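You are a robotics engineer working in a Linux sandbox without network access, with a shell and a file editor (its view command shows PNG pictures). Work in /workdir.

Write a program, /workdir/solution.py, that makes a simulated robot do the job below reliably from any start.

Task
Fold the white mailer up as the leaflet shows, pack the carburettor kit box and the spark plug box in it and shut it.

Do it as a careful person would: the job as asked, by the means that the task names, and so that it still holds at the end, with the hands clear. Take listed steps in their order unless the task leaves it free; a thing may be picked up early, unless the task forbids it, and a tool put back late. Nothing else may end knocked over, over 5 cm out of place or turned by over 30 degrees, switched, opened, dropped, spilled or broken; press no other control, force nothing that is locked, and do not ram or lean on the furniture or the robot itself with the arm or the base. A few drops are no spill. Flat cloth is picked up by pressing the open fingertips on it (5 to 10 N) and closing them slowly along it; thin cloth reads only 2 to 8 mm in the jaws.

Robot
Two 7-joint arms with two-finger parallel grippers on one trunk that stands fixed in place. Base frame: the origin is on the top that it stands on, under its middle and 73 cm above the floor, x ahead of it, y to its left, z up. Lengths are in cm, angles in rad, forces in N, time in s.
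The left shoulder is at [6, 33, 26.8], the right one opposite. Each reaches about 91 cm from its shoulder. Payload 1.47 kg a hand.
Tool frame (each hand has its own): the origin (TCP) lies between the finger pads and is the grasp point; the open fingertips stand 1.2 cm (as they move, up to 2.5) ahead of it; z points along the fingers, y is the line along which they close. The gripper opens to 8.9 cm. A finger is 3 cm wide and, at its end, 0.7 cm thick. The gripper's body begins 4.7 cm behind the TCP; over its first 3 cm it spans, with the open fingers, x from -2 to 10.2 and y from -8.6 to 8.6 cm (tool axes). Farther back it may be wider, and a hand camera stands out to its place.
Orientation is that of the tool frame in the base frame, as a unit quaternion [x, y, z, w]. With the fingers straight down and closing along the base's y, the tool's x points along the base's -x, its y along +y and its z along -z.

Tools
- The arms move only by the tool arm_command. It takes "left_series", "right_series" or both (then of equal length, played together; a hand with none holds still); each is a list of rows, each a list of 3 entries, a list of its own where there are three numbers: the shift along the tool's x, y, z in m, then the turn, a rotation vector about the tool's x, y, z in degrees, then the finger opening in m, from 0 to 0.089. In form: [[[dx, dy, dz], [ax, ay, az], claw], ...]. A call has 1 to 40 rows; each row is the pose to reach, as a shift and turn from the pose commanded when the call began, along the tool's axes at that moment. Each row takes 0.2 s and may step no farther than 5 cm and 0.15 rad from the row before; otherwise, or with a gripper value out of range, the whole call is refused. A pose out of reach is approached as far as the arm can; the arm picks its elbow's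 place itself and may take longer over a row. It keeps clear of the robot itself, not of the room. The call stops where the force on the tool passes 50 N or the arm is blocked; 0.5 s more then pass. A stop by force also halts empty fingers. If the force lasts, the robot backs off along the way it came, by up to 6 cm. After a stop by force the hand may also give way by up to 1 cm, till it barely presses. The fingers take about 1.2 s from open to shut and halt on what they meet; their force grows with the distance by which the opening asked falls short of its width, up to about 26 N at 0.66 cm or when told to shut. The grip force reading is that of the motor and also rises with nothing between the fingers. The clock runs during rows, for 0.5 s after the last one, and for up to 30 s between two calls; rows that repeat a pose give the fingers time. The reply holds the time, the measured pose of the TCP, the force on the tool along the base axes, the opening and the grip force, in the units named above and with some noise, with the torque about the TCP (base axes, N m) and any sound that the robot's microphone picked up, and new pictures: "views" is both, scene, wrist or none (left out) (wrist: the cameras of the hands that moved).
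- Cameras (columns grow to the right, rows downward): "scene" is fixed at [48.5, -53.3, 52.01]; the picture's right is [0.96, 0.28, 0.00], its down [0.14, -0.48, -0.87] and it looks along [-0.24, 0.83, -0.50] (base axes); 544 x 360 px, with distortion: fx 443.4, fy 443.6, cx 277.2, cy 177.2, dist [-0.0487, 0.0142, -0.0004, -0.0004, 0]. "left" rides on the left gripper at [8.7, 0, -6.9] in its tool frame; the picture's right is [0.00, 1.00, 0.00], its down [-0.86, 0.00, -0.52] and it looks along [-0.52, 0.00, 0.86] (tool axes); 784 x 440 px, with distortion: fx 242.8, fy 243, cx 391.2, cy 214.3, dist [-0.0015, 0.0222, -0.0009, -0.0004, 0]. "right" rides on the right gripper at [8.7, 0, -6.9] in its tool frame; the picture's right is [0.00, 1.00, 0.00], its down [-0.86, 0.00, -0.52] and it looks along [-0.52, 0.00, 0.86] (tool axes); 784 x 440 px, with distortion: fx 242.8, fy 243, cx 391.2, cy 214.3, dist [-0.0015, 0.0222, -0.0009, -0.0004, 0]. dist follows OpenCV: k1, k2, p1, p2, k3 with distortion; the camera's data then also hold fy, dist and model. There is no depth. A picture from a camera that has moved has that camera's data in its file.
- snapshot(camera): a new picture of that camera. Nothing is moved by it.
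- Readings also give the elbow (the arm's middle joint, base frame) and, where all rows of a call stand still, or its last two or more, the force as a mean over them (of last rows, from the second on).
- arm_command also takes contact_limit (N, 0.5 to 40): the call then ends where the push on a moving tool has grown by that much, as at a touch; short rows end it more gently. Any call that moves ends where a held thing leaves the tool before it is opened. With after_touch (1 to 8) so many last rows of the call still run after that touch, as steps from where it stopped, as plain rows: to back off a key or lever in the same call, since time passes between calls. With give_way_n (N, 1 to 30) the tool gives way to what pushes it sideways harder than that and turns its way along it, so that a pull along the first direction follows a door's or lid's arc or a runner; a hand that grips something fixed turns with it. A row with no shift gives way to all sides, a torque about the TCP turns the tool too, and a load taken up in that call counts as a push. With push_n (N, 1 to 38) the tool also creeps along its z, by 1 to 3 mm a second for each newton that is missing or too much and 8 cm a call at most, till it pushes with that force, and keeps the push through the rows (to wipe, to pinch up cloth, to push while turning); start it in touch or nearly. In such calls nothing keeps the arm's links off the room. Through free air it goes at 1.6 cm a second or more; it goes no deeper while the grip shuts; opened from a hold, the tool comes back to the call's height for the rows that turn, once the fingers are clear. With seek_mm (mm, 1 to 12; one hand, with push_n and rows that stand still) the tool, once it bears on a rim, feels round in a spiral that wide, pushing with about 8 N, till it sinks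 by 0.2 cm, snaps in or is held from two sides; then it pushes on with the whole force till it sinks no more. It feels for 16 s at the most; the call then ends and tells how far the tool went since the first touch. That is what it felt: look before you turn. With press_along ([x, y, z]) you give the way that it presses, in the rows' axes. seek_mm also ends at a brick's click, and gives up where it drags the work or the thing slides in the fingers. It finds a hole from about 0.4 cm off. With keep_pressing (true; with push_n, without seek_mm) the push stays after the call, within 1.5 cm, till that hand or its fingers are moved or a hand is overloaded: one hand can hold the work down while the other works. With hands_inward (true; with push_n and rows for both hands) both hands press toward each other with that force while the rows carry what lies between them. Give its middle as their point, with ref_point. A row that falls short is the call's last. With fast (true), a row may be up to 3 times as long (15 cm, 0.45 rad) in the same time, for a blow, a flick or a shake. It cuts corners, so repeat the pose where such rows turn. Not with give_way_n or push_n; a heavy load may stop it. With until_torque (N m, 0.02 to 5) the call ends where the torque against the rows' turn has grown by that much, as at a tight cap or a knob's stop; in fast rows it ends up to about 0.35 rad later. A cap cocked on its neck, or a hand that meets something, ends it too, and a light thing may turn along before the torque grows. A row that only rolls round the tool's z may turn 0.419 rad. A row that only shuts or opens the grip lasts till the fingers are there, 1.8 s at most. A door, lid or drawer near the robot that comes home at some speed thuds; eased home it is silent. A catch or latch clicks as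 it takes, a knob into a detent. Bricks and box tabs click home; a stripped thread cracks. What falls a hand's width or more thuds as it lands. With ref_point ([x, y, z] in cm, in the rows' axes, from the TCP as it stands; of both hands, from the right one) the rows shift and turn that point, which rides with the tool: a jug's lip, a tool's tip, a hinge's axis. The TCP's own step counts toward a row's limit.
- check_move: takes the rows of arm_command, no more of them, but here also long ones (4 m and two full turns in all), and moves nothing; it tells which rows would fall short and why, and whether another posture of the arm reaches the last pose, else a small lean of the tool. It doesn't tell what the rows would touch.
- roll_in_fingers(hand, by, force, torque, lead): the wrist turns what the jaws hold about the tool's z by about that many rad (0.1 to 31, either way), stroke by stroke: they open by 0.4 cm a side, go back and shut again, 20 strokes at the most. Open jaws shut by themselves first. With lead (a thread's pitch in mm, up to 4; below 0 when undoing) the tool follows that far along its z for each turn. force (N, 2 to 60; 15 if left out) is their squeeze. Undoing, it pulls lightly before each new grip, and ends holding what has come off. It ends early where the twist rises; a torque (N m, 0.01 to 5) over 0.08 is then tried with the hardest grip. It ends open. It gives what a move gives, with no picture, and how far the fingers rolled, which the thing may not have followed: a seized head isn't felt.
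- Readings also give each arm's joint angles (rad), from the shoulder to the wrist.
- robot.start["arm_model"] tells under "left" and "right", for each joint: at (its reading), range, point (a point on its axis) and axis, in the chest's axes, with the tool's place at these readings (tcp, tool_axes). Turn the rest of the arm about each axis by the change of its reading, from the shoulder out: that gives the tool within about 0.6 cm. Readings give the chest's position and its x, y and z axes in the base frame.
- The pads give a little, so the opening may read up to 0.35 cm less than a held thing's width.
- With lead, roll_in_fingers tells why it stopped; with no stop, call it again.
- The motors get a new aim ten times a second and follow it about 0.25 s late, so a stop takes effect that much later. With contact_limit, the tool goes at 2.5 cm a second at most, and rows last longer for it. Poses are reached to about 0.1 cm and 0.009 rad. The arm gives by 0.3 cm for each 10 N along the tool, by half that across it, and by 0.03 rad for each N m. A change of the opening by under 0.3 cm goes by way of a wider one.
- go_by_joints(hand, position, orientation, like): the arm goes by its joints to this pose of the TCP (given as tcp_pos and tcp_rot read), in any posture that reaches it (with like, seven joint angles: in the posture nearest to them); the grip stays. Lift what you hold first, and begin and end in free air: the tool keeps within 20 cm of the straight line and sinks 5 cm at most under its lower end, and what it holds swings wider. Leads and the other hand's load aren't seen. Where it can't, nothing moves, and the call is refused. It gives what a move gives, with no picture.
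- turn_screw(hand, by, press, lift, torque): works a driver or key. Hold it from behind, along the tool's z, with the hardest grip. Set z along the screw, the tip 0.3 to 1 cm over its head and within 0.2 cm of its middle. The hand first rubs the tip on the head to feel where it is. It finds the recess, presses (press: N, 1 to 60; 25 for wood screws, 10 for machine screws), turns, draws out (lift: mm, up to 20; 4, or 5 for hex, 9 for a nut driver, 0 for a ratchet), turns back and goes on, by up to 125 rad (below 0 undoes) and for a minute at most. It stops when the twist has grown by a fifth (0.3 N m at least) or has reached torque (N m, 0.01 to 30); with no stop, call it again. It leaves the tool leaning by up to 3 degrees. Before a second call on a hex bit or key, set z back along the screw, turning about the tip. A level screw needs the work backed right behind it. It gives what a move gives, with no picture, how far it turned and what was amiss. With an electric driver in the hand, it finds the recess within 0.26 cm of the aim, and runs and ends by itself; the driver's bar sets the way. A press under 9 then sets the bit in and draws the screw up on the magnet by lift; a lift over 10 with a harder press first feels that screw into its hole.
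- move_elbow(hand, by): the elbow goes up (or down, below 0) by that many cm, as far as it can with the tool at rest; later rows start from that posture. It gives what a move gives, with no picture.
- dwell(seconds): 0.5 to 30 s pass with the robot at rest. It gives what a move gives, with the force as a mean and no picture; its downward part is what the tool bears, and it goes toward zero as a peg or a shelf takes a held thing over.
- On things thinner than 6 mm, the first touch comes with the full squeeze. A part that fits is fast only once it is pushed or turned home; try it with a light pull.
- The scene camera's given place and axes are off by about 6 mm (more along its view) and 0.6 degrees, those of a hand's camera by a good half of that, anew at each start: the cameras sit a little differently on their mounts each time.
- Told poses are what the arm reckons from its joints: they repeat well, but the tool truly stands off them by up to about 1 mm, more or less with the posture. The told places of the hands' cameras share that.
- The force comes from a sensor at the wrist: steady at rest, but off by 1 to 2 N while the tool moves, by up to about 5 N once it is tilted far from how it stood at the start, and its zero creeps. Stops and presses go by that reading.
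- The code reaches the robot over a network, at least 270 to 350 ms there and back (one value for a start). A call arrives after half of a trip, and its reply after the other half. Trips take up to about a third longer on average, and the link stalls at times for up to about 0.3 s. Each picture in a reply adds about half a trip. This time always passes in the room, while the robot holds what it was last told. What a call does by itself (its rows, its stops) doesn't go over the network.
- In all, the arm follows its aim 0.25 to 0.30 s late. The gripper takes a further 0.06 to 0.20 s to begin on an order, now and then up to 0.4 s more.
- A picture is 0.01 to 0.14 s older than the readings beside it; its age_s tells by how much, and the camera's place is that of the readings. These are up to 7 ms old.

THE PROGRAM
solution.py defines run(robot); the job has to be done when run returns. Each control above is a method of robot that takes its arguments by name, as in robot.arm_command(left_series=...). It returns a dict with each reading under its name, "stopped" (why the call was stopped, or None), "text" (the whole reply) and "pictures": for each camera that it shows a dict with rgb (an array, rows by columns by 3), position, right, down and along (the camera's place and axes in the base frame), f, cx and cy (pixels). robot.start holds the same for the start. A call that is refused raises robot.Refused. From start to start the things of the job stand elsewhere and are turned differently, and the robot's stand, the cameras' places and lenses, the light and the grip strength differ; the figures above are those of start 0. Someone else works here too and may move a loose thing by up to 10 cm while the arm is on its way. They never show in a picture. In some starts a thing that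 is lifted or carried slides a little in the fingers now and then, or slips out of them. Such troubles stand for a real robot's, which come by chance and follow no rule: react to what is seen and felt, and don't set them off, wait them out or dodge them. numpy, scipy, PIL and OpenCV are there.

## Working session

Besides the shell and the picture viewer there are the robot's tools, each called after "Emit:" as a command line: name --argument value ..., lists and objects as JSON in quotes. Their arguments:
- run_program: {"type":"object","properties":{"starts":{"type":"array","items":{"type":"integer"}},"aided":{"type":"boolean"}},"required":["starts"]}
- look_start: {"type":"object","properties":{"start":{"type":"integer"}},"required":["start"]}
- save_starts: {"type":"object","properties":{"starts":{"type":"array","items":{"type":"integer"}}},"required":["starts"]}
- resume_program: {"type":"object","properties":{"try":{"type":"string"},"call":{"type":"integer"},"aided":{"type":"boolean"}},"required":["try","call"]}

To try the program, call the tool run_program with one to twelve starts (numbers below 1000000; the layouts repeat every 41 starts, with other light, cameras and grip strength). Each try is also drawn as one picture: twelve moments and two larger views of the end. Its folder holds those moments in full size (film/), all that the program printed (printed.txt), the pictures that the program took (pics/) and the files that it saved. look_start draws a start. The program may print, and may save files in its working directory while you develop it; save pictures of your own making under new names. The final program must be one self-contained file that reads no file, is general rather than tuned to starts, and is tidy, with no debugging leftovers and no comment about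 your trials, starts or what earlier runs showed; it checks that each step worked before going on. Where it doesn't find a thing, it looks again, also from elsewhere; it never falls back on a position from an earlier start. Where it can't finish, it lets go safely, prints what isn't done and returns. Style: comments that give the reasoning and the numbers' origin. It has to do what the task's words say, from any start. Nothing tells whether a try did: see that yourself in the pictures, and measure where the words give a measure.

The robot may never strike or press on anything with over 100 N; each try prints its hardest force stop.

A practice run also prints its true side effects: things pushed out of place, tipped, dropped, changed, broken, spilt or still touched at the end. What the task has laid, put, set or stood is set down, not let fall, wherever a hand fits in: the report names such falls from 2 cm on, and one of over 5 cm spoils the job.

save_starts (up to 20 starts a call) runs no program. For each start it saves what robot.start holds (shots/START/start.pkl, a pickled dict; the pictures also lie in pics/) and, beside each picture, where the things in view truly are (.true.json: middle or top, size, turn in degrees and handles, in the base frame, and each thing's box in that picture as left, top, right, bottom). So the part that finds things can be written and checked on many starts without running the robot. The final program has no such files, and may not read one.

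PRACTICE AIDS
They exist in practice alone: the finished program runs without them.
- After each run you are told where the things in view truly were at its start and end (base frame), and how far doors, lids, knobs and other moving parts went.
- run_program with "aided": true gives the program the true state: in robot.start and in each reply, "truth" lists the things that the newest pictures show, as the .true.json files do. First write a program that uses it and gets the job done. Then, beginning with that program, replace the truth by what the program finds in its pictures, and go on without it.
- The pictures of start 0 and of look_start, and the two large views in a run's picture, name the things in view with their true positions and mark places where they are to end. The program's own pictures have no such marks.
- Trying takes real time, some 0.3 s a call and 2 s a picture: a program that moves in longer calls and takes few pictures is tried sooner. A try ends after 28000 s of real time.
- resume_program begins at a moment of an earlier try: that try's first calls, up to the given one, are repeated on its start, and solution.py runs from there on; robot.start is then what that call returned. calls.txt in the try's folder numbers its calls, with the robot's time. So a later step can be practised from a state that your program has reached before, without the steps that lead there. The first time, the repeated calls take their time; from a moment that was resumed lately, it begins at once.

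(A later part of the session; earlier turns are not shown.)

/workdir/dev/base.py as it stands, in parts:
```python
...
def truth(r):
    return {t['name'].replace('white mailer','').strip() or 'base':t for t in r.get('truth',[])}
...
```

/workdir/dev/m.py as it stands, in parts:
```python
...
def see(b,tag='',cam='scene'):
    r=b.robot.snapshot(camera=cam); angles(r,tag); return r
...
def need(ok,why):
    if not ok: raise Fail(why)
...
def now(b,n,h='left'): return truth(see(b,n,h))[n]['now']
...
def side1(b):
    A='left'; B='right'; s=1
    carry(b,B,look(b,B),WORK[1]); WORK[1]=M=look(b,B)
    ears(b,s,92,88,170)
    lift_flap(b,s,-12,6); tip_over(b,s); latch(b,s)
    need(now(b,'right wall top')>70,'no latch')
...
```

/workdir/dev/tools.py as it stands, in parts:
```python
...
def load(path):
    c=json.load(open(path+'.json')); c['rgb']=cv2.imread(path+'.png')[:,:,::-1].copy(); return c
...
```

Emit:
resume_program --try "040_start31" --call 38 --aided true

```text
start 31: the program ran to its end; ended at 205 s after 27 calls; force stops 0; side effects: mailer left front ear is still touched; mailer left back ear is still touched; picture: runs/041_start31/film.png
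truly, at the start (base frame, cm): white mailer middle [23.3, 5.2, 0.2], turned 119.0 degrees; carburettor kit box middle [17.3, 37.9, 0.9], turned -52.0 degrees; white mailer inside top [23.0, 5.0, 0.3], turned 119.0 degrees; spark plug box middle [25.9, -34.3, 1.1], turned -84.0 degrees; white mailer left front ear middle [35.9, -0.7, 0.2], turned to -0.0 degrees (shut 90.0, open 0.0); white mailer left inner wall middle [32.8, -11.7, 0.2], turned to -0.0 degrees (shut 90.0, open 0.0); white mailer left wall top middle [31.1, -8.8, 0.2], turned to -0.0 degrees (shut 90.0, open 0.0); blue t-shirt middle [-3.3, 65.3, 4.8], its own corners (two of the hem, then the upper outer ends) [[-12.7, 64.4, 0.8], [-2.2, 67.2, 0.6], [-11.3, 52.4, 1.6], [-10.2, 71.2, 0.5]], the middle of its top edge [7.7, 62.0, 0.9], 12% lying open; white mailer left outer wall middle [29.4, -5.7, 0.2], turned to -0.0 degrees (shut 90.0, open 0.0); washing basket middle [-2.5, 63.0, 4.3], turned 90.0 degrees; white mailer front wall middle [30.5, 9.2, 0.2], turned to 0.0 degrees (shut 90.0, open 0.0); white mailer left back ear middle [21.7, -8.6, 0.2], turned to 0.0 degrees (shut 90.0, open 0.0); white mailer back wall middle [16.1, 1.1, 0.2], turned to -0.0 degrees (shut 90.0, open 0.0); white mailer left lid wing middle [14.1, -12.0, 0.2], turned to 0.0 degrees (shut 90.0, open 0.0); white mailer right front ear middle [24.9, 19.0, 0.2], turned to -0.0 degrees (shut 90.0, open 0.0)
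truly, at the end (base frame, cm): white mailer middle [26.0, -3.0, 0.2], turned 67.0 degrees; white mailer inside top [25.6, -2.9, 0.3], turned 67.0 degrees; spark plug box middle [25.9, -34.3, 1.1], turned -84.0 degrees; white mailer right front ear middle [32.1, 4.1, 3.1], turned to 89.5 degrees (shut 90.0, open 0.0); white mailer right outer wall middle [29.7, 5.5, 3.3], turned to 89.9 degrees (shut 90.0, open 0.0); white mailer right inner wall middle [29.4, 4.9, 3.6], turned to 109.5 degrees (shut 90.0, open 0.0); white mailer left front ear middle [25.1, -12.4, 3.1], turned to 90.0 degrees (shut 90.0, open 0.0); white mailer left back ear middle [19.7, -10.1, 3.3], turned to 90.0 degrees (shut 90.0, open 0.0); white mailer right wall top middle [29.5, 5.2, 6.6], turned to 69.4 degrees (shut 90.0, open 0.0); white mailer right back ear middle [26.8, 6.4, 3.3], turned to 89.5 degrees (shut 90.0, open 0.0); white mailer left outer wall middle [21.1, -14.5, 0.2], turned to 0.8 degrees (shut 90.0, open 0.0); white mailer left wall top middle [19.7, -17.7, 0.2], turned to 0.6 degrees (shut 90.0, open 0.0); white mailer front wall middle [30.7, -5.0, 3.3], turned to 91.2 degrees (shut 90.0, open 0.0); white mailer left lid wing middle [16.7, -10.5, 11.4], turned to 0.8 degrees (shut 90.0, open 0.0); white mailer back wall middle [21.1, -1.0, 3.3], turned to 87.1 degrees (shut 90.0, open 0.0); white mailer left inner wall middle [18.4, -20.9, 0.3], turned to 0.2 degrees (shut 90.0, open 0.0)
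truly, parts that move: white mailer left front ear turns from 90 (shut) to 0 (open) degrees: -0 at the start, -0 to 167.7 on the way, 90 at the end; white mailer left inner wall turns from 90 (shut) to 0 (open) degrees: -0 at the start, -0 to 0.2 on the way, 0.2 at the end; white mailer left wall top turns from 90 (shut) to 0 (open) degrees: -0 at the start, -0 to 0.6 on the way, 0.6 at the end; white mailer left outer wall turns from 90 (shut) to 0 (open) degrees: -0 at the start, -0 to 4.8 on the way, 0.8 at the end; white mailer front wall turns from 90 (shut) to 0 (open) degrees: 0 at the start, 0 to 92 on the way, 91.2 at the end; white mailer left back ear turns from 90 (shut) to 0 (open) degrees: 0 at the start, 0 to 132.4 on the way, 90 at the end; white mailer back wall turns from 90 (shut) to 0 (open) degrees: -0 at the start, -0 to 87.5 on the way, 87.1 at the end; white mailer left lid wing turns from 90 (shut) to 0 (open) degrees: 0 at the start, 0 to 0.8 on the way, 0.8 at the end
 tip [-1.2  -9.    3.05] F [-0.   0.4  0. ] w 0.3 
 | lfe=90 lbe=90 fw=89 llw=1 bw=70 | [26.3, 1.3, 0.3] 112.0 tilt 1
down right t 158.1 tip [-0.09 -8.96  1.63] F [-1.9 -0.6  5.7] w 0.3 
 | lfe=90 lbe=90 low=1 fw=92 llw=1 bw=87 | [26.6, 1.5, 0.3] 113.0 tilt 1
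back wall | lfe=90 lbe=90 low=1 fw=92 llw=1 bw=87 | [26.6, 1.5, 0.3] 113.0 tilt 1
released right t 161.9 tip [-0.07 -8.95  1.6 ] F [-2.   0.2  5.2] w 0.3 
 | lfe=90 lbe=90 low=1 llw=1 fw=92 bw=87 | [26.7, 1.5, 0.2] 112.0 tilt 0
== side1 161.9
look | lfe=90 lbe=90 low=1 llw=1 fw=92 bw=87 | [26.7, 1.5, 0.2] 112.0 tilt 0
look | lfe=90 lbe=90 low=1 llw=1 fw=92 bw=87 | [26.1, -3.0, 0.2] 67.0 tilt 0
back ear left t 171.9 tip [-3.2   5.8   2.78] F [ 1.  -0.6  0.2] w 0.0 
 | lfe=90 rbe=167 lbe=90 low=1 bw=87 llw=1 fw=92 | [26.0, -3.0, 0.2] 67.0 tilt 0
front ear left t 179.0 tip [2.77 5.78 2.61] F [ 0.1 -0.6 -0.1] w 0.0 
 | lfe=90 rfe=169 lbe=90 low=1 rbe=88 fw=92 llw=1 bw=88 | [26.0, -3.1, 0.2] 66.0 tilt 0
ears left t 182.0 tip [ 2.01 15.    4.93] F [ 0.5 -1.6  0.4] w 0.0 
 | lfe=90 lbe=90 low=1 rfe=88 llw=1 rbe=88 fw=92 bw=88 | [26.0, -3.1, 0.2] 66.0 tilt 0
tilted right t 185.4 tip [-0.54 -9.26  1.67] F [-0.9  0.9 -0.1] w 0.3 
 | lfe=90 lbe=90 low=5 lwt=0 llw=1 fw=92 bw=88 rfe=88 rbe=88 | [26.0, -3.1, 1.1] 67.0 tilt 5
half left t 189.8 tip [ 1.99 18.66  6.72] F [ 0.7 -1.2 -0.3] w 0.0 
 | lfe=90 lbe=90 riw=7 low=1 rwt=8 lwt=1 llw=1 fw=92 bw=87 row=35 rfe=88 | [26.0, -3.0, 0.2] 67.0 tilt 1
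up left t 192.0 tip [ 1.98  9.87 11.61] F [ 0.9 -0.5  0.7] w 0.0 
 | lfe=90 lbe=90 riw=5 low=1 rwt=6 lwt=1 llw=1 fw=92 row=85 rfe=89 bw=87 | [26.0, -3.0, 0.2] 67.0 tilt 0
tipped left t 194.8 tip [1.99 8.72 7.21] F [0.7 0.2 1.1] w 4.9 
 | lfe=90 rwt=35 lbe=90 riw=10 low=1 row=90 rfe=90 rbe=90 lwt=1 llw=1 fw=92 bw=87 | [26.0, -3.1, 0.2] 67.0 tilt 0
rolled left t 198.8 tip [1.95 7.83 3.35] F [-0.7 -0.5  0.9] w 4.75 
 | riw=69 lfe=90 rwt=68 rfe=89 row=86 lbe=90 low=1 rbe=89 lwt=1 fw=91 llw=1 bw=87 | [26.0, -3.0, 0.2] 67.0 tilt 0
shut left t 201.9 tip [1.97 8.92 0.68] F [-1.3  0.2 -0.3] w 0.91 
 | rfe=90 row=90 riw=111 lfe=90 lbe=90 rwt=69 rbe=90 low=1 lwt=1 fw=91 llw=1 bw=87 | [26.0, -3.0, 0.2] 67.0 tilt 0
opened left t 204.1 tip [2.01 8.92 0.68] F [-0.4 -0.2  0.1] w 4.03 
 | rfe=90 row=90 riw=110 lfe=90 lbe=90 rwt=69 rbe=90 low=1 lwt=1 fw=91 llw=1 bw=87 | [26.0, -3.0, 0.2] 67.0 tilt 0
right wall top | rfe=90 row=90 riw=110 lfe=90 lbe=90 rwt=69 rbe=90 low=1 lwt=1 fw=91 llw=1 bw=87 | [26.0, -3.0, 0.2] 67.0 tilt 0
FAILED no latch
```

```bash
cd /workdir; cat dev/base.py; cat dev/mk.sh
```

```text
import numpy as np, cv2, pickle, json, time
from scipy.spatial.transform import Rotation as Rot

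def unit(v):
    v=np.asarray(v,float); return v/np.linalg.norm(v)
def frame(z,x):
    z=unit(z); x=np.asarray(x,float); x=unit(x-z*(x@z)); return np.column_stack([x,np.cross(z,x),z])
def rot(axis,deg): return Rot.from_rotvec(unit(axis)*np.radians(deg)).as_matrix()
DOWN=frame([0,0,-1],[-1,0,0])
class Bot:
    def __init__(s,robot):
        s.robot=robot; s.last=robot.start; s.cmd={}; s.claw={}
        for h in('left','right'):
            s.sync(h); s.claw[h]=min(8.9,s.last[h+'_opening'])
    def pose(s,h): return np.array(s.last[h+'_tcp_pos'],float),Rot.from_quat(s.last[h+'_tcp_rot']).as_matrix()
    def sync(s,h): s.cmd[h]=s.pose(h)
    def rows(s,h,poses):
        p0,R0=s.cmd[h]
        return [[(R0.T@(p-p0)/100).tolist(),Rot.from_matrix(R0.T@R).as_rotvec(degrees=True).tolist(),float(np.clip(c/100,0,0.089))] for p,R,c in poses]
    def interp(s,h,ways,step=4.0,astep=0.13):
        p0,R0=s.cmd[h]; c0=s.claw[h]; out=[]
        for w in ways:
            p=p0 if w[0] is None else np.asarray(w[0],float); R=R0 if len(w)<2 or w[1] is None else w[1]; c=c0 if len(w)<3 or w[2] is None else w[2]
            rv=Rot.from_matrix(R0.T@R).as_rotvec()
            n=max(1,int(np.ceil(np.linalg.norm(p-p0)/step)),int(np.ceil(np.linalg.norm(rv)/astep)))
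            for i in range(1,n+1): out.append((p0+(p-p0)*i/n,R0@Rot.from_rotvec(rv*i/n).as_matrix(),c))
            p0,R0,c0=p,R,c
        return out
    def play(s,paths,**kw):
        n=max(len(v) for v in paths.values())
        paths={h:v+[v[-1]]*(n-len(v)) for h,v in paths.items()}
        views=kw.pop('views',None)
        for i in range(0,n,40):
            if i==0: s.todo=paths
            a={h+'_series':s.rows(h,v[i:i+40]) for h,v in paths.items()}
            if views and i+40>=n: a['views']=views
            r=s.robot.arm_command(**a,**kw); s.last=r
            for h,v in paths.items():
                e=v[i:i+40][-1]; s.cmd[h]=(e[0],e[1]); s.claw[h]=e[2]
                if r['stopped'] or 'push_n' in kw or 'give_way_n' in kw: s.sync(h)
                elif np.linalg.norm(s.pose(h)[0]-e[0])>1.2: print('SHORT',h,np.round(s.pose(h)[0]-e[0],1)); s.sync(h)
            if r['stopped'] and 'held thing left' in r['stopped']:
                import re
                k=i+int(re.search(r'row (\d+)',r['stopped']).group(1)); print('RESUME',k)
                return s.play({h:s.interp(h,v[min(k-1,n-1):]) for h,v in paths.items()},views=views,**kw)
            if r['stopped']:
                if 'as much as was asked' not in r['stopped']: print('STOP',r['stopped'][:90])
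                break
        return r
    def go(s,h,*ways,step=4.0,astep=0.13,**kw):
        return s.play({h:s.interp(h,ways,step,astep)},**kw)
    def snap(s,cam):
        r=s.robot.snapshot(camera=cam); return r['pictures'][cam]
    def rep(s,h,tag=''):
        r=s.last; p,R=s.pose(h); pc,Rc=s.cmd[h]
        print(tag,h,'t',r['t'],'p',p,'err',np.round(p-pc,2),'aerr',round(np.degrees(Rot.from_matrix(Rc.T@R).magnitude()),1),'F',r[h+'_contact_force'],'open',r[h+'_opening'],'q',r[h+'_joint angles'])
    def joints(s,h,p,R,elbow=0.0,claw=None):
        q=ik(s.robot.start['arm_model'][h],h,np.asarray(p,float),R)
        s.last=s.robot.go_by_joints(hand=h,position=[float(x) for x in p],orientation=Rot.from_matrix(R).as_quat().tolist(),like=[float(x) for x in q])
        s.cmd[h]=(np.asarray(p,float),R)
        if s.last['stopped']: print('STOP',s.last['stopped']); s.sync(h)
def fk(m,q):
    R=np.eye(3); t=np.array([0,0,26.8]); pts=[]; ax=[]
    for a,p,d in zip(m['axis'],m['point'],np.asarray(q)-m['at']):
        a=unit(a); p=np.array(p); pts.append(R@p+t); ax.append(R@a)
        Q=Rot.from_rotvec(a*d).as_matrix(); t=R@(p-Q@p)+t; R=R@Q
    return R@np.array(m['tcp'])+t,R@np.array(m['tool_axes']).T,np.array(pts),np.array(ax)
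def ik(m,h,p,R,q0=None):
    sg=1 if h=='right' else -1
    az=np.arctan2(p[1]+33*sg,p[0]-6)
    a1=az*m['axis'][0][2]
    q=np.array([a1,-0.2,0,2.0,0,1.3,0]) if q0 is None else np.array(q0,float)
    if q0 is None:
        best=max(np.linspace(-3,3,25),key=lambda a:np.trace(fk(m,[*q[:6],a])[1].T@R)); q[6]=best
    for i in range(80):
        pp,RR,pts,ax=fk(m,q)
        e=np.r_[(p-pp)/30,Rot.from_matrix(R@RR.T).as_rotvec()]
        J=np.vstack([np.cross(ax,pp-pts).T/30,ax.T]); Ji=J.T@np.linalg.inv(J@J.T+1e-3*np.eye(6))
        g=np.zeros(7); g[2]=-0.3*q[2]; g[4]=-0.1*q[4]
        d=Ji@e+(np.eye(7)-Ji@J)@g; q=q+d*min(1,0.3/max(1e-9,np.abs(d).max()))
    q[6]=(q[6]+np.pi)%(2*np.pi)-np.pi
    return q
def tip(w):
    return 1.2+np.sqrt(5.5**2-(3.5465-(8.9-w)/2)**2)-4.204
Z=np.array([0,0,1.0])
def truth(r):
    return {t['name'].replace('white mailer','').strip() or 'base':t for t in r.get('truth',[])}
def angles(r,tag=''):
    T=truth(r)
    sh=lambda n:''.join(w[0] for w in n.split()) if n!='lid' else 'lid'
    print(tag,'|',' '.join(f"{sh(n)}={t['now']:.0f}" for n,t in T.items() if 'now' in t and abs(t['now'])>0.4),'|',*( [T['base']['centre'],T['base']['yaw'],'tilt',T['base']['tilt']] if 'base' in T else []))
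class Frame:
    def __init__(s,o,yaw):
        a=np.radians(yaw); s.o=np.array([o[0],o[1],0.]); s.R=np.array([[np.sin(a),np.cos(a),0],[-np.cos(a),np.sin(a),0],[0,0,1]])
    def at(s,tipm,Rm,w=0,claw=None):
        """pose whose fingertip middle is at tipm (mailer frame)"""
        R=s.R@Rm; return (s.o+s.R@np.asarray(tipm,float)-R[:,2]*tip(w),R,w if claw is None else claw)
    def inv(s,b,h):
        p,R=b.pose(h); return s.R.T@(p+R[:,2]*tip(b.last[h+'_opening'])-s.o)
def hand(cam_deg,lean_deg=0,lean_dir=0):
    """fingers down, camera toward cam_deg, wrist leaning toward lean_dir by lean_deg"""
    c=np.radians(cam_deg); d=np.radians(lean_dir)
    return rot([-np.sin(d),np.cos(d),0],lean_deg)@frame([0,0,-1],[np.cos(c),np.sin(c),0])
def show(b,M,h,tag=''):
    r=b.last; print(tag,h,'t',r['t'],'tip',np.round(M.inv(b,h),2),'F',np.round(M.R.T@np.array(r[h+'_contact_force']),1),'w',r[h+'_opening'],('SOUND '+str(r['sound'])) if r.get('sound') else '')
def dirv(a): return np.array([np.cos(np.radians(a)),0,np.sin(np.radians(a))])
def steps(a,b,d): return np.linspace(a,b,int(np.ceil(abs(b-a)/d))+1)[1:]
def boxframe(r):
    t=truth(r)['base']; return Frame(t['centre'],t['yaw'])
#!/bin/bash
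# usage: mk.sh stage...
cd /workdir; cat dev/base.py dev/m.py > solution.py
cat >> solution.py <<F
def run(robot):
    b=Bot(robot)
    for h in('left','right'):
        if b.claw[h]<1.3 and b.last[h+'_finger_force']>12: b.claw[h]=0
    try:
        for f in [$(IFS=,; echo "$*")]: print('==',f.__name__,b.last['t']); f(b)
    except Fail as e: print('FAILED',e)
F
python -c "import ast;ast.parse(open('/workdir/solution.py').read())"
```

```bash
cd /workdir; cat dev/m.py; tail -15 runs/041_start31/calls.txt
```

```text
HANDS={1:'left',-1:'right'}
HOME={s:(np.array([30.,36*s,24]),hand(0)) for s in(1,-1)}
STILL=(None,)
def see(b,tag='',cam='scene'):
    r=b.robot.snapshot(camera=cam); angles(r,tag); return r
def locate(b):
    for cam in('scene','left','right'):
        r=see(b,'locate',cam)
        if 'base' in truth(r): return boxframe(r)
def log(b,M,h,tag):
    show(b,M,h,tag); angles(b.last) if b.last.get('truth') and b.last.get('pictures') else 0
    x=[l[:90] for l in b.last['text'].split('\n') if not l.startswith(('left','right','chest','t:','truth','picture'))]
    if x: print('   ',x[:2])
def dwell(b,t): b.last=b.robot.dwell(seconds=t)
def force(b,M,h): return M.R.T@np.array(b.last[h+'_contact_force'])
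def support(Rm,n): return 1.5*abs(n@Rm[:,0])+0.65*abs(n@Rm[:,1])
def back(pose,d,claw=None): return (pose[0]-d*pose[1][:,2],pose[1],pose[2] if claw is None else claw)
def raised(pose,d): return (pose[0]+d*Z,pose[1],pose[2])
def front_grip(M,th,phi,v=5.3,side=25,w=.3,claw=0,r=2.9):
    return M.at(np.array([-5.15,v,.15])+10.3*dirv(th)+r*dirv(phi),rot([0,1,0],90-phi)@hand(270,side,90),w,claw)
def outer_pad(M,c,lean,side=0,w=3.2):
    return M.at(np.asarray(c)-dirv(-lean)*w/2,rot([0,1,0],lean)@hand(270,side,90),w)
def between(M,N):
    ya=lambda F:np.degrees(np.arctan2(F.R[1,1],F.R[0,1]))
    a=ya(M); d=(ya(N)-a+180)%360-180; n=int(max(abs(d)/5,np.linalg.norm(N.o-M.o)/2))+1
    return [Frame(M.o+(N.o-M.o)*f,a+d*f) for f in np.linspace(0,1,n+1)[1:]]
class Fail(Exception): pass
def need(ok,why):
    if not ok: raise Fail(why)
def press(b,M,h,u,v,H,F=22):
    z=.3+support(H,Z)
    b.go(h,M.at([u,v,3],H),M.at([u,v,z+.7],H),STILL,STILL); f0=force(b,M,h)[2]; z-=.4
    for i in range(3):
        b.go(h,M.at([u,v,z],H),STILL,STILL,step=.3); f=force(b,M,h)[2]-f0; log(b,M,h,'press')
        if f>F-4: break
        z-=min(.5,(F-f)/30)
SPREAD=Frame([27,12],160)
def pry(b,M,A,v,z,plan):
    """plan: (angle, lean, push)"""
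    hinge=np.array([5.15,v,z]); t0,l0,_=plan[0]; rad=5.7
    b.go(A,outer_pad(M,[12.6,v,3],l0),outer_pad(M,[12.6,v,.7],l0),STILL)
    b.go(A,outer_pad(M,[12.6,v,z],l0),STILL,outer_pad(M,hinge+rad*dirv(0),l0),STILL,STILL,step=.3); log(b,M,A,'push')
    for t,lean,want in plan[1:]:
        N=force(b,M,A)@dirv(t0); r0=rad; rad=min(6.2,rad+np.clip((N-want)*.05,-.25,.25))
        b.go(A,*[outer_pad(M,hinge+(r0+(rad-r0)*min(1,2*f))*dirv(t0+(t-t0)*f),l0+(lean-l0)*f) for f in (.25,.5,.75,1)],step=.7,views='wrist' if t>20 else None); log(b,M,A,f'{t} {rad:.2f}'); t0=t; l0=lean
def lift_front(b):
    A='left'; B='right'; v=-5
    for s,h in HANDS.items(): b.joints(h,*HOME[s])
    b.play({A:b.interp(A,[(None,None,3.2)]),B:b.interp(B,[(None,None,0)])})
    M=locate(b); H=hand(90,10,180)
    b.go(B,M.at([-2,v,14],H)); press(b,M,B,-2,v,H,28)
    b.go(A,outer_pad(M,[14,v,14],6))
    pry(b,M,A,v,.05,[(0,6,0),(6,6,11),(16,6,11),(26,6,11)])
    b.go(A,outer_pad(M,[11.2,v,1.6],10),outer_pad(M,[12.6,v,1.6],15),views='wrist'); log(b,M,A,'let go')
    pry(b,M,A,v,.25,[(0,15,0),(7,18,9),(17,30,8),(30,42,5)])
    b.go(A,outer_pad(M,np.array([5.15,v,.15])+4.6*dirv(36),45),front_grip(M,0,50,v,0,3,3),front_grip(M,0,50,v,0),STILL,step=1,views='wrist'); log(b,M,A,'grip')
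    need(b.last[A+'_opening']>.15,'no grip')
    b.go(B,M.at([-2,v,12],H),(*HOME[-1],0))
    b.go(A,*[front_grip(F,0,50,v,0) for F in between(M,SPREAD)],views='wrist'); log(b,SPREAD,A,'dragged')
def fold_back(b):
    A='left'; B='right'; M=SPREAD; H=hand(270,35,180); v=-5
    G=lambda t,F=M:front_grip(F,t,np.interp(t,[0,40,100,141],[50,55,82,122]),v,0)
    b.go(B,M.at([-14,0,14],hand(270,15,180)),M.at([-9.5,1,6],H)); press(b,M,B,-9.5,1,H,15)
    b.go(A,*[G(t) for t in steps(0,100,6)],views='wrist'); log(b,M,A,'swung'); log(b,M,B,'')
    b.go(B,M.at([-14,1,5],H),M.at([-24,-8,14],hand(270,15,180)),(np.array([32.,-40,22]),hand(0),0))
    b.go(A,*[G(t) for t in steps(100,130,6)],views='wrist'); log(b,M,A,'130')
    for t in(135,140,145):
        b.go(A,G(t),STILL,STILL,views='wrist'); log(b,M,A,t)
    dwell(b,30); log(b,M,A,'held'); see(b,'held','left')
    b.go(A,*[G(t) for t in steps(145,0,7)],views='both'); log(b,M,A,'laid')
    dwell(b,10); see(b,'later')
WORK={-1:Frame([26.5,1],112),1:Frame([26,-3],67)}
U=2
def pt(s,u,v,z): return np.array([u,s*v,z])
def ear_path(M,s,f,wall,first=-12,top=170,d=3.4):
    up=dirv(wall)*[f,1,1]; n=dirv(wall+90)*[f,1,1]; V=pt(s,0,1,0); o=pt(s,5.15*f,8.95,.15)+2.6*up
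    out=[]
    for e in np.r_[first,steps(first,top,13)]:
        H=rot([0,1,0],np.interp(e,[50,110],[10,25])*(f<0))@hand(0,np.interp(e,[65,140],[55 if f<0 else 45,22]),90*s)
        c,sn=np.cos(np.radians(e)),np.sin(np.radians(e)); E=c*V+sn*n; N=sn*V-c*n
        out.append(M.at(o+d*E+N*(0.15+support(H,N)),H))
    return out
def ears(b,s,front,rear,top):
    M=WORK[s]; h=HANDS[s]; H=hand(0,48,90*s)
    P=ear_path(M,s,-1,rear,top=top)
    b.go(h,M.at(pt(s,-4,21,12),H),M.at(pt(s,-9,18,4),H),*P,views='wrist'); log(b,M,h,'back ear')
    Q=ear_path(M,s,1,front)
    b.go(h,*P[-2:5:-1],M.at(pt(s,0,17,5),H),M.at(pt(s,9,17,4),H),*Q,views='wrist'); log(b,M,h,'front ear')
    b.go(h,*Q[-2:5:-1],M.at(pt(s,U,15,5),H),views='wrist'); log(b,M,h,'ears')
def rolled(M,pose,s,deg,v0):
    Q=M.R@rot([s,0,0],deg)@M.R.T; c=M.o+M.R@pt(s,0,v0,0)
    return (c+Q@(pose[0]-c),Q@pose[1],pose[2])
def jaws(M,s,pin,pout,claw=None):
    pin=np.array(pin,float); pout=np.array(pout,float); d=pout-pin; m=(pin+pout)/2
    return M.at(pt(s,U,*m),hand(0,np.degrees(np.arctan2(-d[1],d[0])),90*s),np.linalg.norm(d),claw)
def jaw_path(M,s,*keys):
    K=np.array(keys,float); out=[]
    for a,c in zip(K,K[1:]):
        out+=[jaws(M,s,k[:2],k[2:]) for k in np.linspace(a,c,int(np.abs(c-a).max()/.7)+2)[1:]]
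    return out
def side_grip(M,s): return jaws(M,s,(8.5,.7),(9.45,.7),0)
def raise_side(b,s,hold,tilted):
    M=WORK[s]; h=HANDS[s]; o=HANDS[-s]; H=hand(0,45,90*s); up=[]
    b.go(o,hold,tilted,views='wrist'); log(b,M,o,'tilted')
    b.go(h,M.at(pt(s,U,21,1.1),H))
    for be in steps(5,90,9):
        a=np.radians(be); n=pt(s,0,np.sin(a),-np.cos(a))
        up.append(M.at(pt(s,U,9.3+11.5*np.cos(a),.15+11.5*np.sin(a))+n*(.15+support(H,n)),H))
    b.play({h:b.interp(h,up[:1]*3),o:b.interp(o,[hold])})
    b.go(h,*up[1:4],views='wrist'); log(b,M,h,'half')
    b.go(h,*up[4:],views='wrist'); log(b,M,h,'up')
def tip_over(b,s):
    M=WORK[s]; h=HANDS[s]; H=hand(0,45,90*s)
    b.go(h,*[M.at(pt(s,U,*p),H) for p in((9.9,11),(8.5,10),(7,8.95))],*jaw_path(M,s,(7,8.95,7.02,8.93),(7,8.95,10.5,5.45)),STILL,views='wrist'); log(b,M,h,'tipped')
def latch(b,s):
    M=WORK[s]; h=HANDS[s]
    b.go(h,*jaw_path(M,s,(7,8.95,10.5,5.45),(6,6.8,9.6,3.7),(5.8,5,9.55,3.4),(6.2,3.2,9.55,3.2)),views='wrist'); log(b,M,h,'rolled')
    b.go(h,*jaw_path(M,s,(6.2,3.2,9.55,3.2),(6.2,.7,9.55,.7),(8.1,.7,9.5,.7)),side_grip(M,s),STILL,STILL,views='wrist'); log(b,M,h,'shut')
    b.go(h,jaws(M,s,(7,.7),(11,.7)),STILL,STILL,views='wrist'); log(b,M,h,'opened')
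def regrip(b):
    A='left'; M=WORK[-1]; G=lambda p,F=SPREAD,**k:front_grip(F,0,p,-5,0,**k)
    b.go(A,*[G(p) for p in steps(50,112,7)],*[G(p) for p in steps(112,58,7)],*[G(58,F) for F in between(SPREAD,M)])
    b.go(A,G(58,M,w=3,claw=3),STILL,front_grip(M,0,58,w=3,claw=3),front_grip(M,0,58),STILL,*[front_grip(M,0,p) for p in steps(58,90,7)],views='wrist'); log(b,M,A,'regrip')
def first_ears(b): ears(b,-1,90,72,140)
def ear_grip(M,u,z,vin=8.8,vout=9.1,claw=0): return M.at(pt(-1,u,(vin+vout)/2,z),hand(0,20,0),vout-vin,claw)
def now(b,n,h='left'): return truth(see(b,n,h))[n]['now']
def clasp(b):
    B='right'; M=WORK[-1]=look(b,B); u=-1.3; a=now(b,'back wall'); z=1.6+(90-a)/13
    b.go(B,M.at(pt(-1,2,14,10),hand(0,20,0),5),ear_grip(M,u+2.5,z+6,7,12,None),STILL,ear_grip(M,u,z,7,12,None),views='wrist'); log(b,M,B,'straddle')
    b.go(B,ear_grip(M,u,z),STILL,STILL,views='wrist'); log(b,M,B,'pinched'); z-=.1
    for i in range(3):
        d=(88-a)/13; u+=d*(.8 if i==0 else .4); z-=d
        b.go(B,ear_grip(M,u+.1,z-.6),STILL,STILL,ear_grip(M,u,z-.1),STILL,step=.25,views='wrist'); log(b,M,B,'down')
        a=now(b,'back wall')
        if a>85.5: break
    p=front_grip(M,0,90,w=2.5,claw=2.5)
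    b.go('left',p,STILL,back(p,9),(np.array([34.,24,20]),hand(330,10,90),0),views='wrist'); log(b,M,B,'released')
def moved(M,N,pose): Q=N.R@M.R.T; return (N.o+Q@(pose[0]-M.o),Q@pose[1],pose[2])
def carry(b,h,M,N,**k):
    p=(*b.cmd[h],b.claw[h]); b.go(h,*[moved(M,F,p) for F in between(M,N)],**k)
def look(b,h): return boxframe(see(b,'look',h))
def bear(b,h,F,most=.6):
    for i in range(3):
        f=b.last[h+'_contact_force'][2]; p,R=b.cmd[h]
        if abs(f-F)<2.5: break
        b.go(h,(p-Z*np.clip((F-f)/30,-most,most),R),STILL,step=.25,views='wrist'); log(b,WORK[1],h,'bear')
def lift_flap(b,s,pivot,deg):
    M=WORK[s]; h=HANDS[s]; o=HANDS[-s]; H=hand(0,45,90*s); hold=(*b.cmd[o],0)
    b.go(h,M.at(pt(s,U,26,7),H),M.at(pt(s,U,25,1.1),H))
    raise_side(b,s,hold,rolled(M,hold,s,deg,pivot))
def side1(b):
    A='left'; B='right'; s=1
    carry(b,B,look(b,B),WORK[1]); WORK[1]=M=look(b,B)
    ears(b,s,92,88,170)
    lift_flap(b,s,-12,6); tip_over(b,s); latch(b,s)
    need(now(b,'right wall top')>70,'no latch')
def side2(b):
    A='left'; B='right'; s=-1; M=look(b,A)
    b.go(A,side_grip(M,1),STILL,views='wrist'); log(b,M,A,'hold')
    p=(*b.cmd[B],3); b.go(B,p,STILL,back(p,9),(np.array([32.,-22,18]),hand(0,20,270),0),views='wrist'); log(b,M,B,'released')
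    carry(b,A,M,WORK[s]); WORK[s]=M=look(b,A)
    H=hand(0,48,-90); P=ear_path(M,s,-1,88,60)
    b.go(B,M.at(pt(s,0,17,9),H),M.at(pt(s,-1,15,3.5),H),*P,*P[-2::-1],M.at(pt(s,U,15,5),H),views='wrist'); log(b,M,B,'back ear')
    lift_flap(b,s,-12,6); tip_over(b,s); latch(b,s)
    need(now(b,'left wall top','right')>70,'no latch')
    b.play({h:b.interp(h,[jaws(M,t,(7,.7),(11,.7)),STILL,STILL,STILL,STILL,jaws(M,t,(7,10),(11,10)),(*HOME[t],4)]) for t,h in HANDS.items()},views='both'); log(b,M,B,'tray')
51 165.8 s snapshot
52 171.9 s arm_command
53 179.0 s arm_command
54 182.0 s arm_command
55 184.1 s arm_command
56 185.4 s arm_command
57 186.9 s arm_command
58 188.3 s arm_command
59 189.8 s arm_command
60 192.0 s arm_command
61 194.8 s arm_command
62 198.8 s arm_command
63 201.9 s arm_command
64 204.1 s arm_command
65 204.6 s snapshot
```

```bash
cd /workdir; python - <<'E'
s=open('dev/m.py').read()
s=s.replace("need(now(b,'right wall top')>70,'no latch')","need(latched(b,'right','left'),'no latch')")
s=s.replace("need(now(b,'left wall top','right')>70,'no latch')","need(latched(b,'left','right'),'no latch')")
s=s.replace("def side1(b):","def latched(b,n,h):\n    T=truth(see(b,'latch?',h)); print([k for k in T]); return T[n+' wall top']['now']+T[n+' inner wall']['now']>=175\ndef side1(b):")
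open('dev/m.py','w').write(s)
E
grep -n "inner" runs/041_start31/printed.txt | head -3; python -c "
import json;print([t['name'] for t in json.load(open('shots/31/pics/000_scene.true.json'))])" 2>&1 | tail -1; dev/mk.sh side2
```

```text
TypeError: string indices must be integers, not 'str'
```

```bash
cd /workdir; head -c 1800 shots/31/pics/000_scene.true.json; python - <<'E'
import json
d=json.load(open('/workdir/shots/31/pics/000_scene.true.json'))
for k,v in d.items():
    if isinstance(v,list): print([t.get('name') for t in v])
E
```

```text
{"time_s": 0.0, "things": [{"name": "white mailer", "centre": [23.3, 5.2, 0.2], "size": [18.6, 10.3, 0.3], "yaw": 119.0, "tilt": 0, "foot_top_z": [0.0, 0.3], "box": [279, 168, 300, 202]}, {"name": "carburettor kit box", "centre": [17.3, 37.9, 0.9], "size": [8.0, 4.8, 1.8], "yaw": -52.0, "tilt": 0, "foot_top_z": [0.0, 1.8], "box": [302, 122, 314, 137]}, {"name": "white mailer inside", "top": [23.0, 5.0, 0.3], "size": [14.2, 7.6], "yaw": 119.0}, {"name": "spark plug box", "centre": [25.9, -34.3, 1.1], "size": [8.2, 2.4, 2.1], "yaw": -84.0, "tilt": 0, "foot_top_z": [0.0, 2.1], "box": [248, 247, 260, 265]}, {"name": "white mailer left front ear", "centre": [35.9, -0.7, 0.2], "handles": [[36.4, -2.3, 0.2]], "moves": "turns", "axis": [-0.87, -0.49, 0.0], "pivot": [35.0, 1.4, 0.2], "now": -0.0, "shut_open": [90.0, 0.0], "box": [299, 202, 310, 212]}, {"name": "white mailer left inner wall", "centre": [32.8, -11.7, 0.2], "handles": [[33.9, -13.8, 0.2]], "moves": "turns", "axis": [-0.87, -0.49, 0.0], "pivot": [31.3, -9.1, 0.2], "now": -0.0, "shut_open": [90.0, 0.0], "box": [281, 216, 299, 229]}, {"name": "white mailer left wall top", "centre": [31.1, -8.8, 0.2], "moves": "turns", "axis": [-0.87, -0.49, 0.0], "pivot": [31.0, -8.5, 0.2],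 "now": -0.0, "shut_open": [90.0, 0.0]}, {"name": "blue t-shirt", "centre": [-3.3, 65.3, 4.8], "corners": [[5.2, 55.2, 0.6], [3.1, 72.8, 6.5], [-12.3, 72.4, 0.7], [-9.7, 50.5, 1.1]], "top_z": 14.8, "own_corners": [[-12.7, 64.4, 0.8], [-2.2, 67.2, 0.6], [-11.3, 52.4, 1.6], [-10.2, 71.2, 0.5]], "lies_open": 0.12, "neck": [7.7, 62.0, 0.9], "box": [292, 55, 318, 95]}, {"name": "white mailer left outer wall", "centre": [29.4, -5.7, 0.2], "moves": "turns", "axis": [-0.87, -0.49, 0.0], "pivot": [27.9, -3.0, 0.2], "now": -0.0, "shut_open": [90.0, 0.0], "box['white mailer', 'carburettor kit box', 'white mailer inside', 'spark plug box', 'white mailer left front ear', 'white mailer left inner wall', 'white mailer left wall top', 'blue t-shirt', 'white mailer left outer wall', 'washing basket', 'white mailer front wall', 'white mailer left back ear', 'white mailer back wall', 'white mailer left lid wing', 'white mailer right front ear']
```

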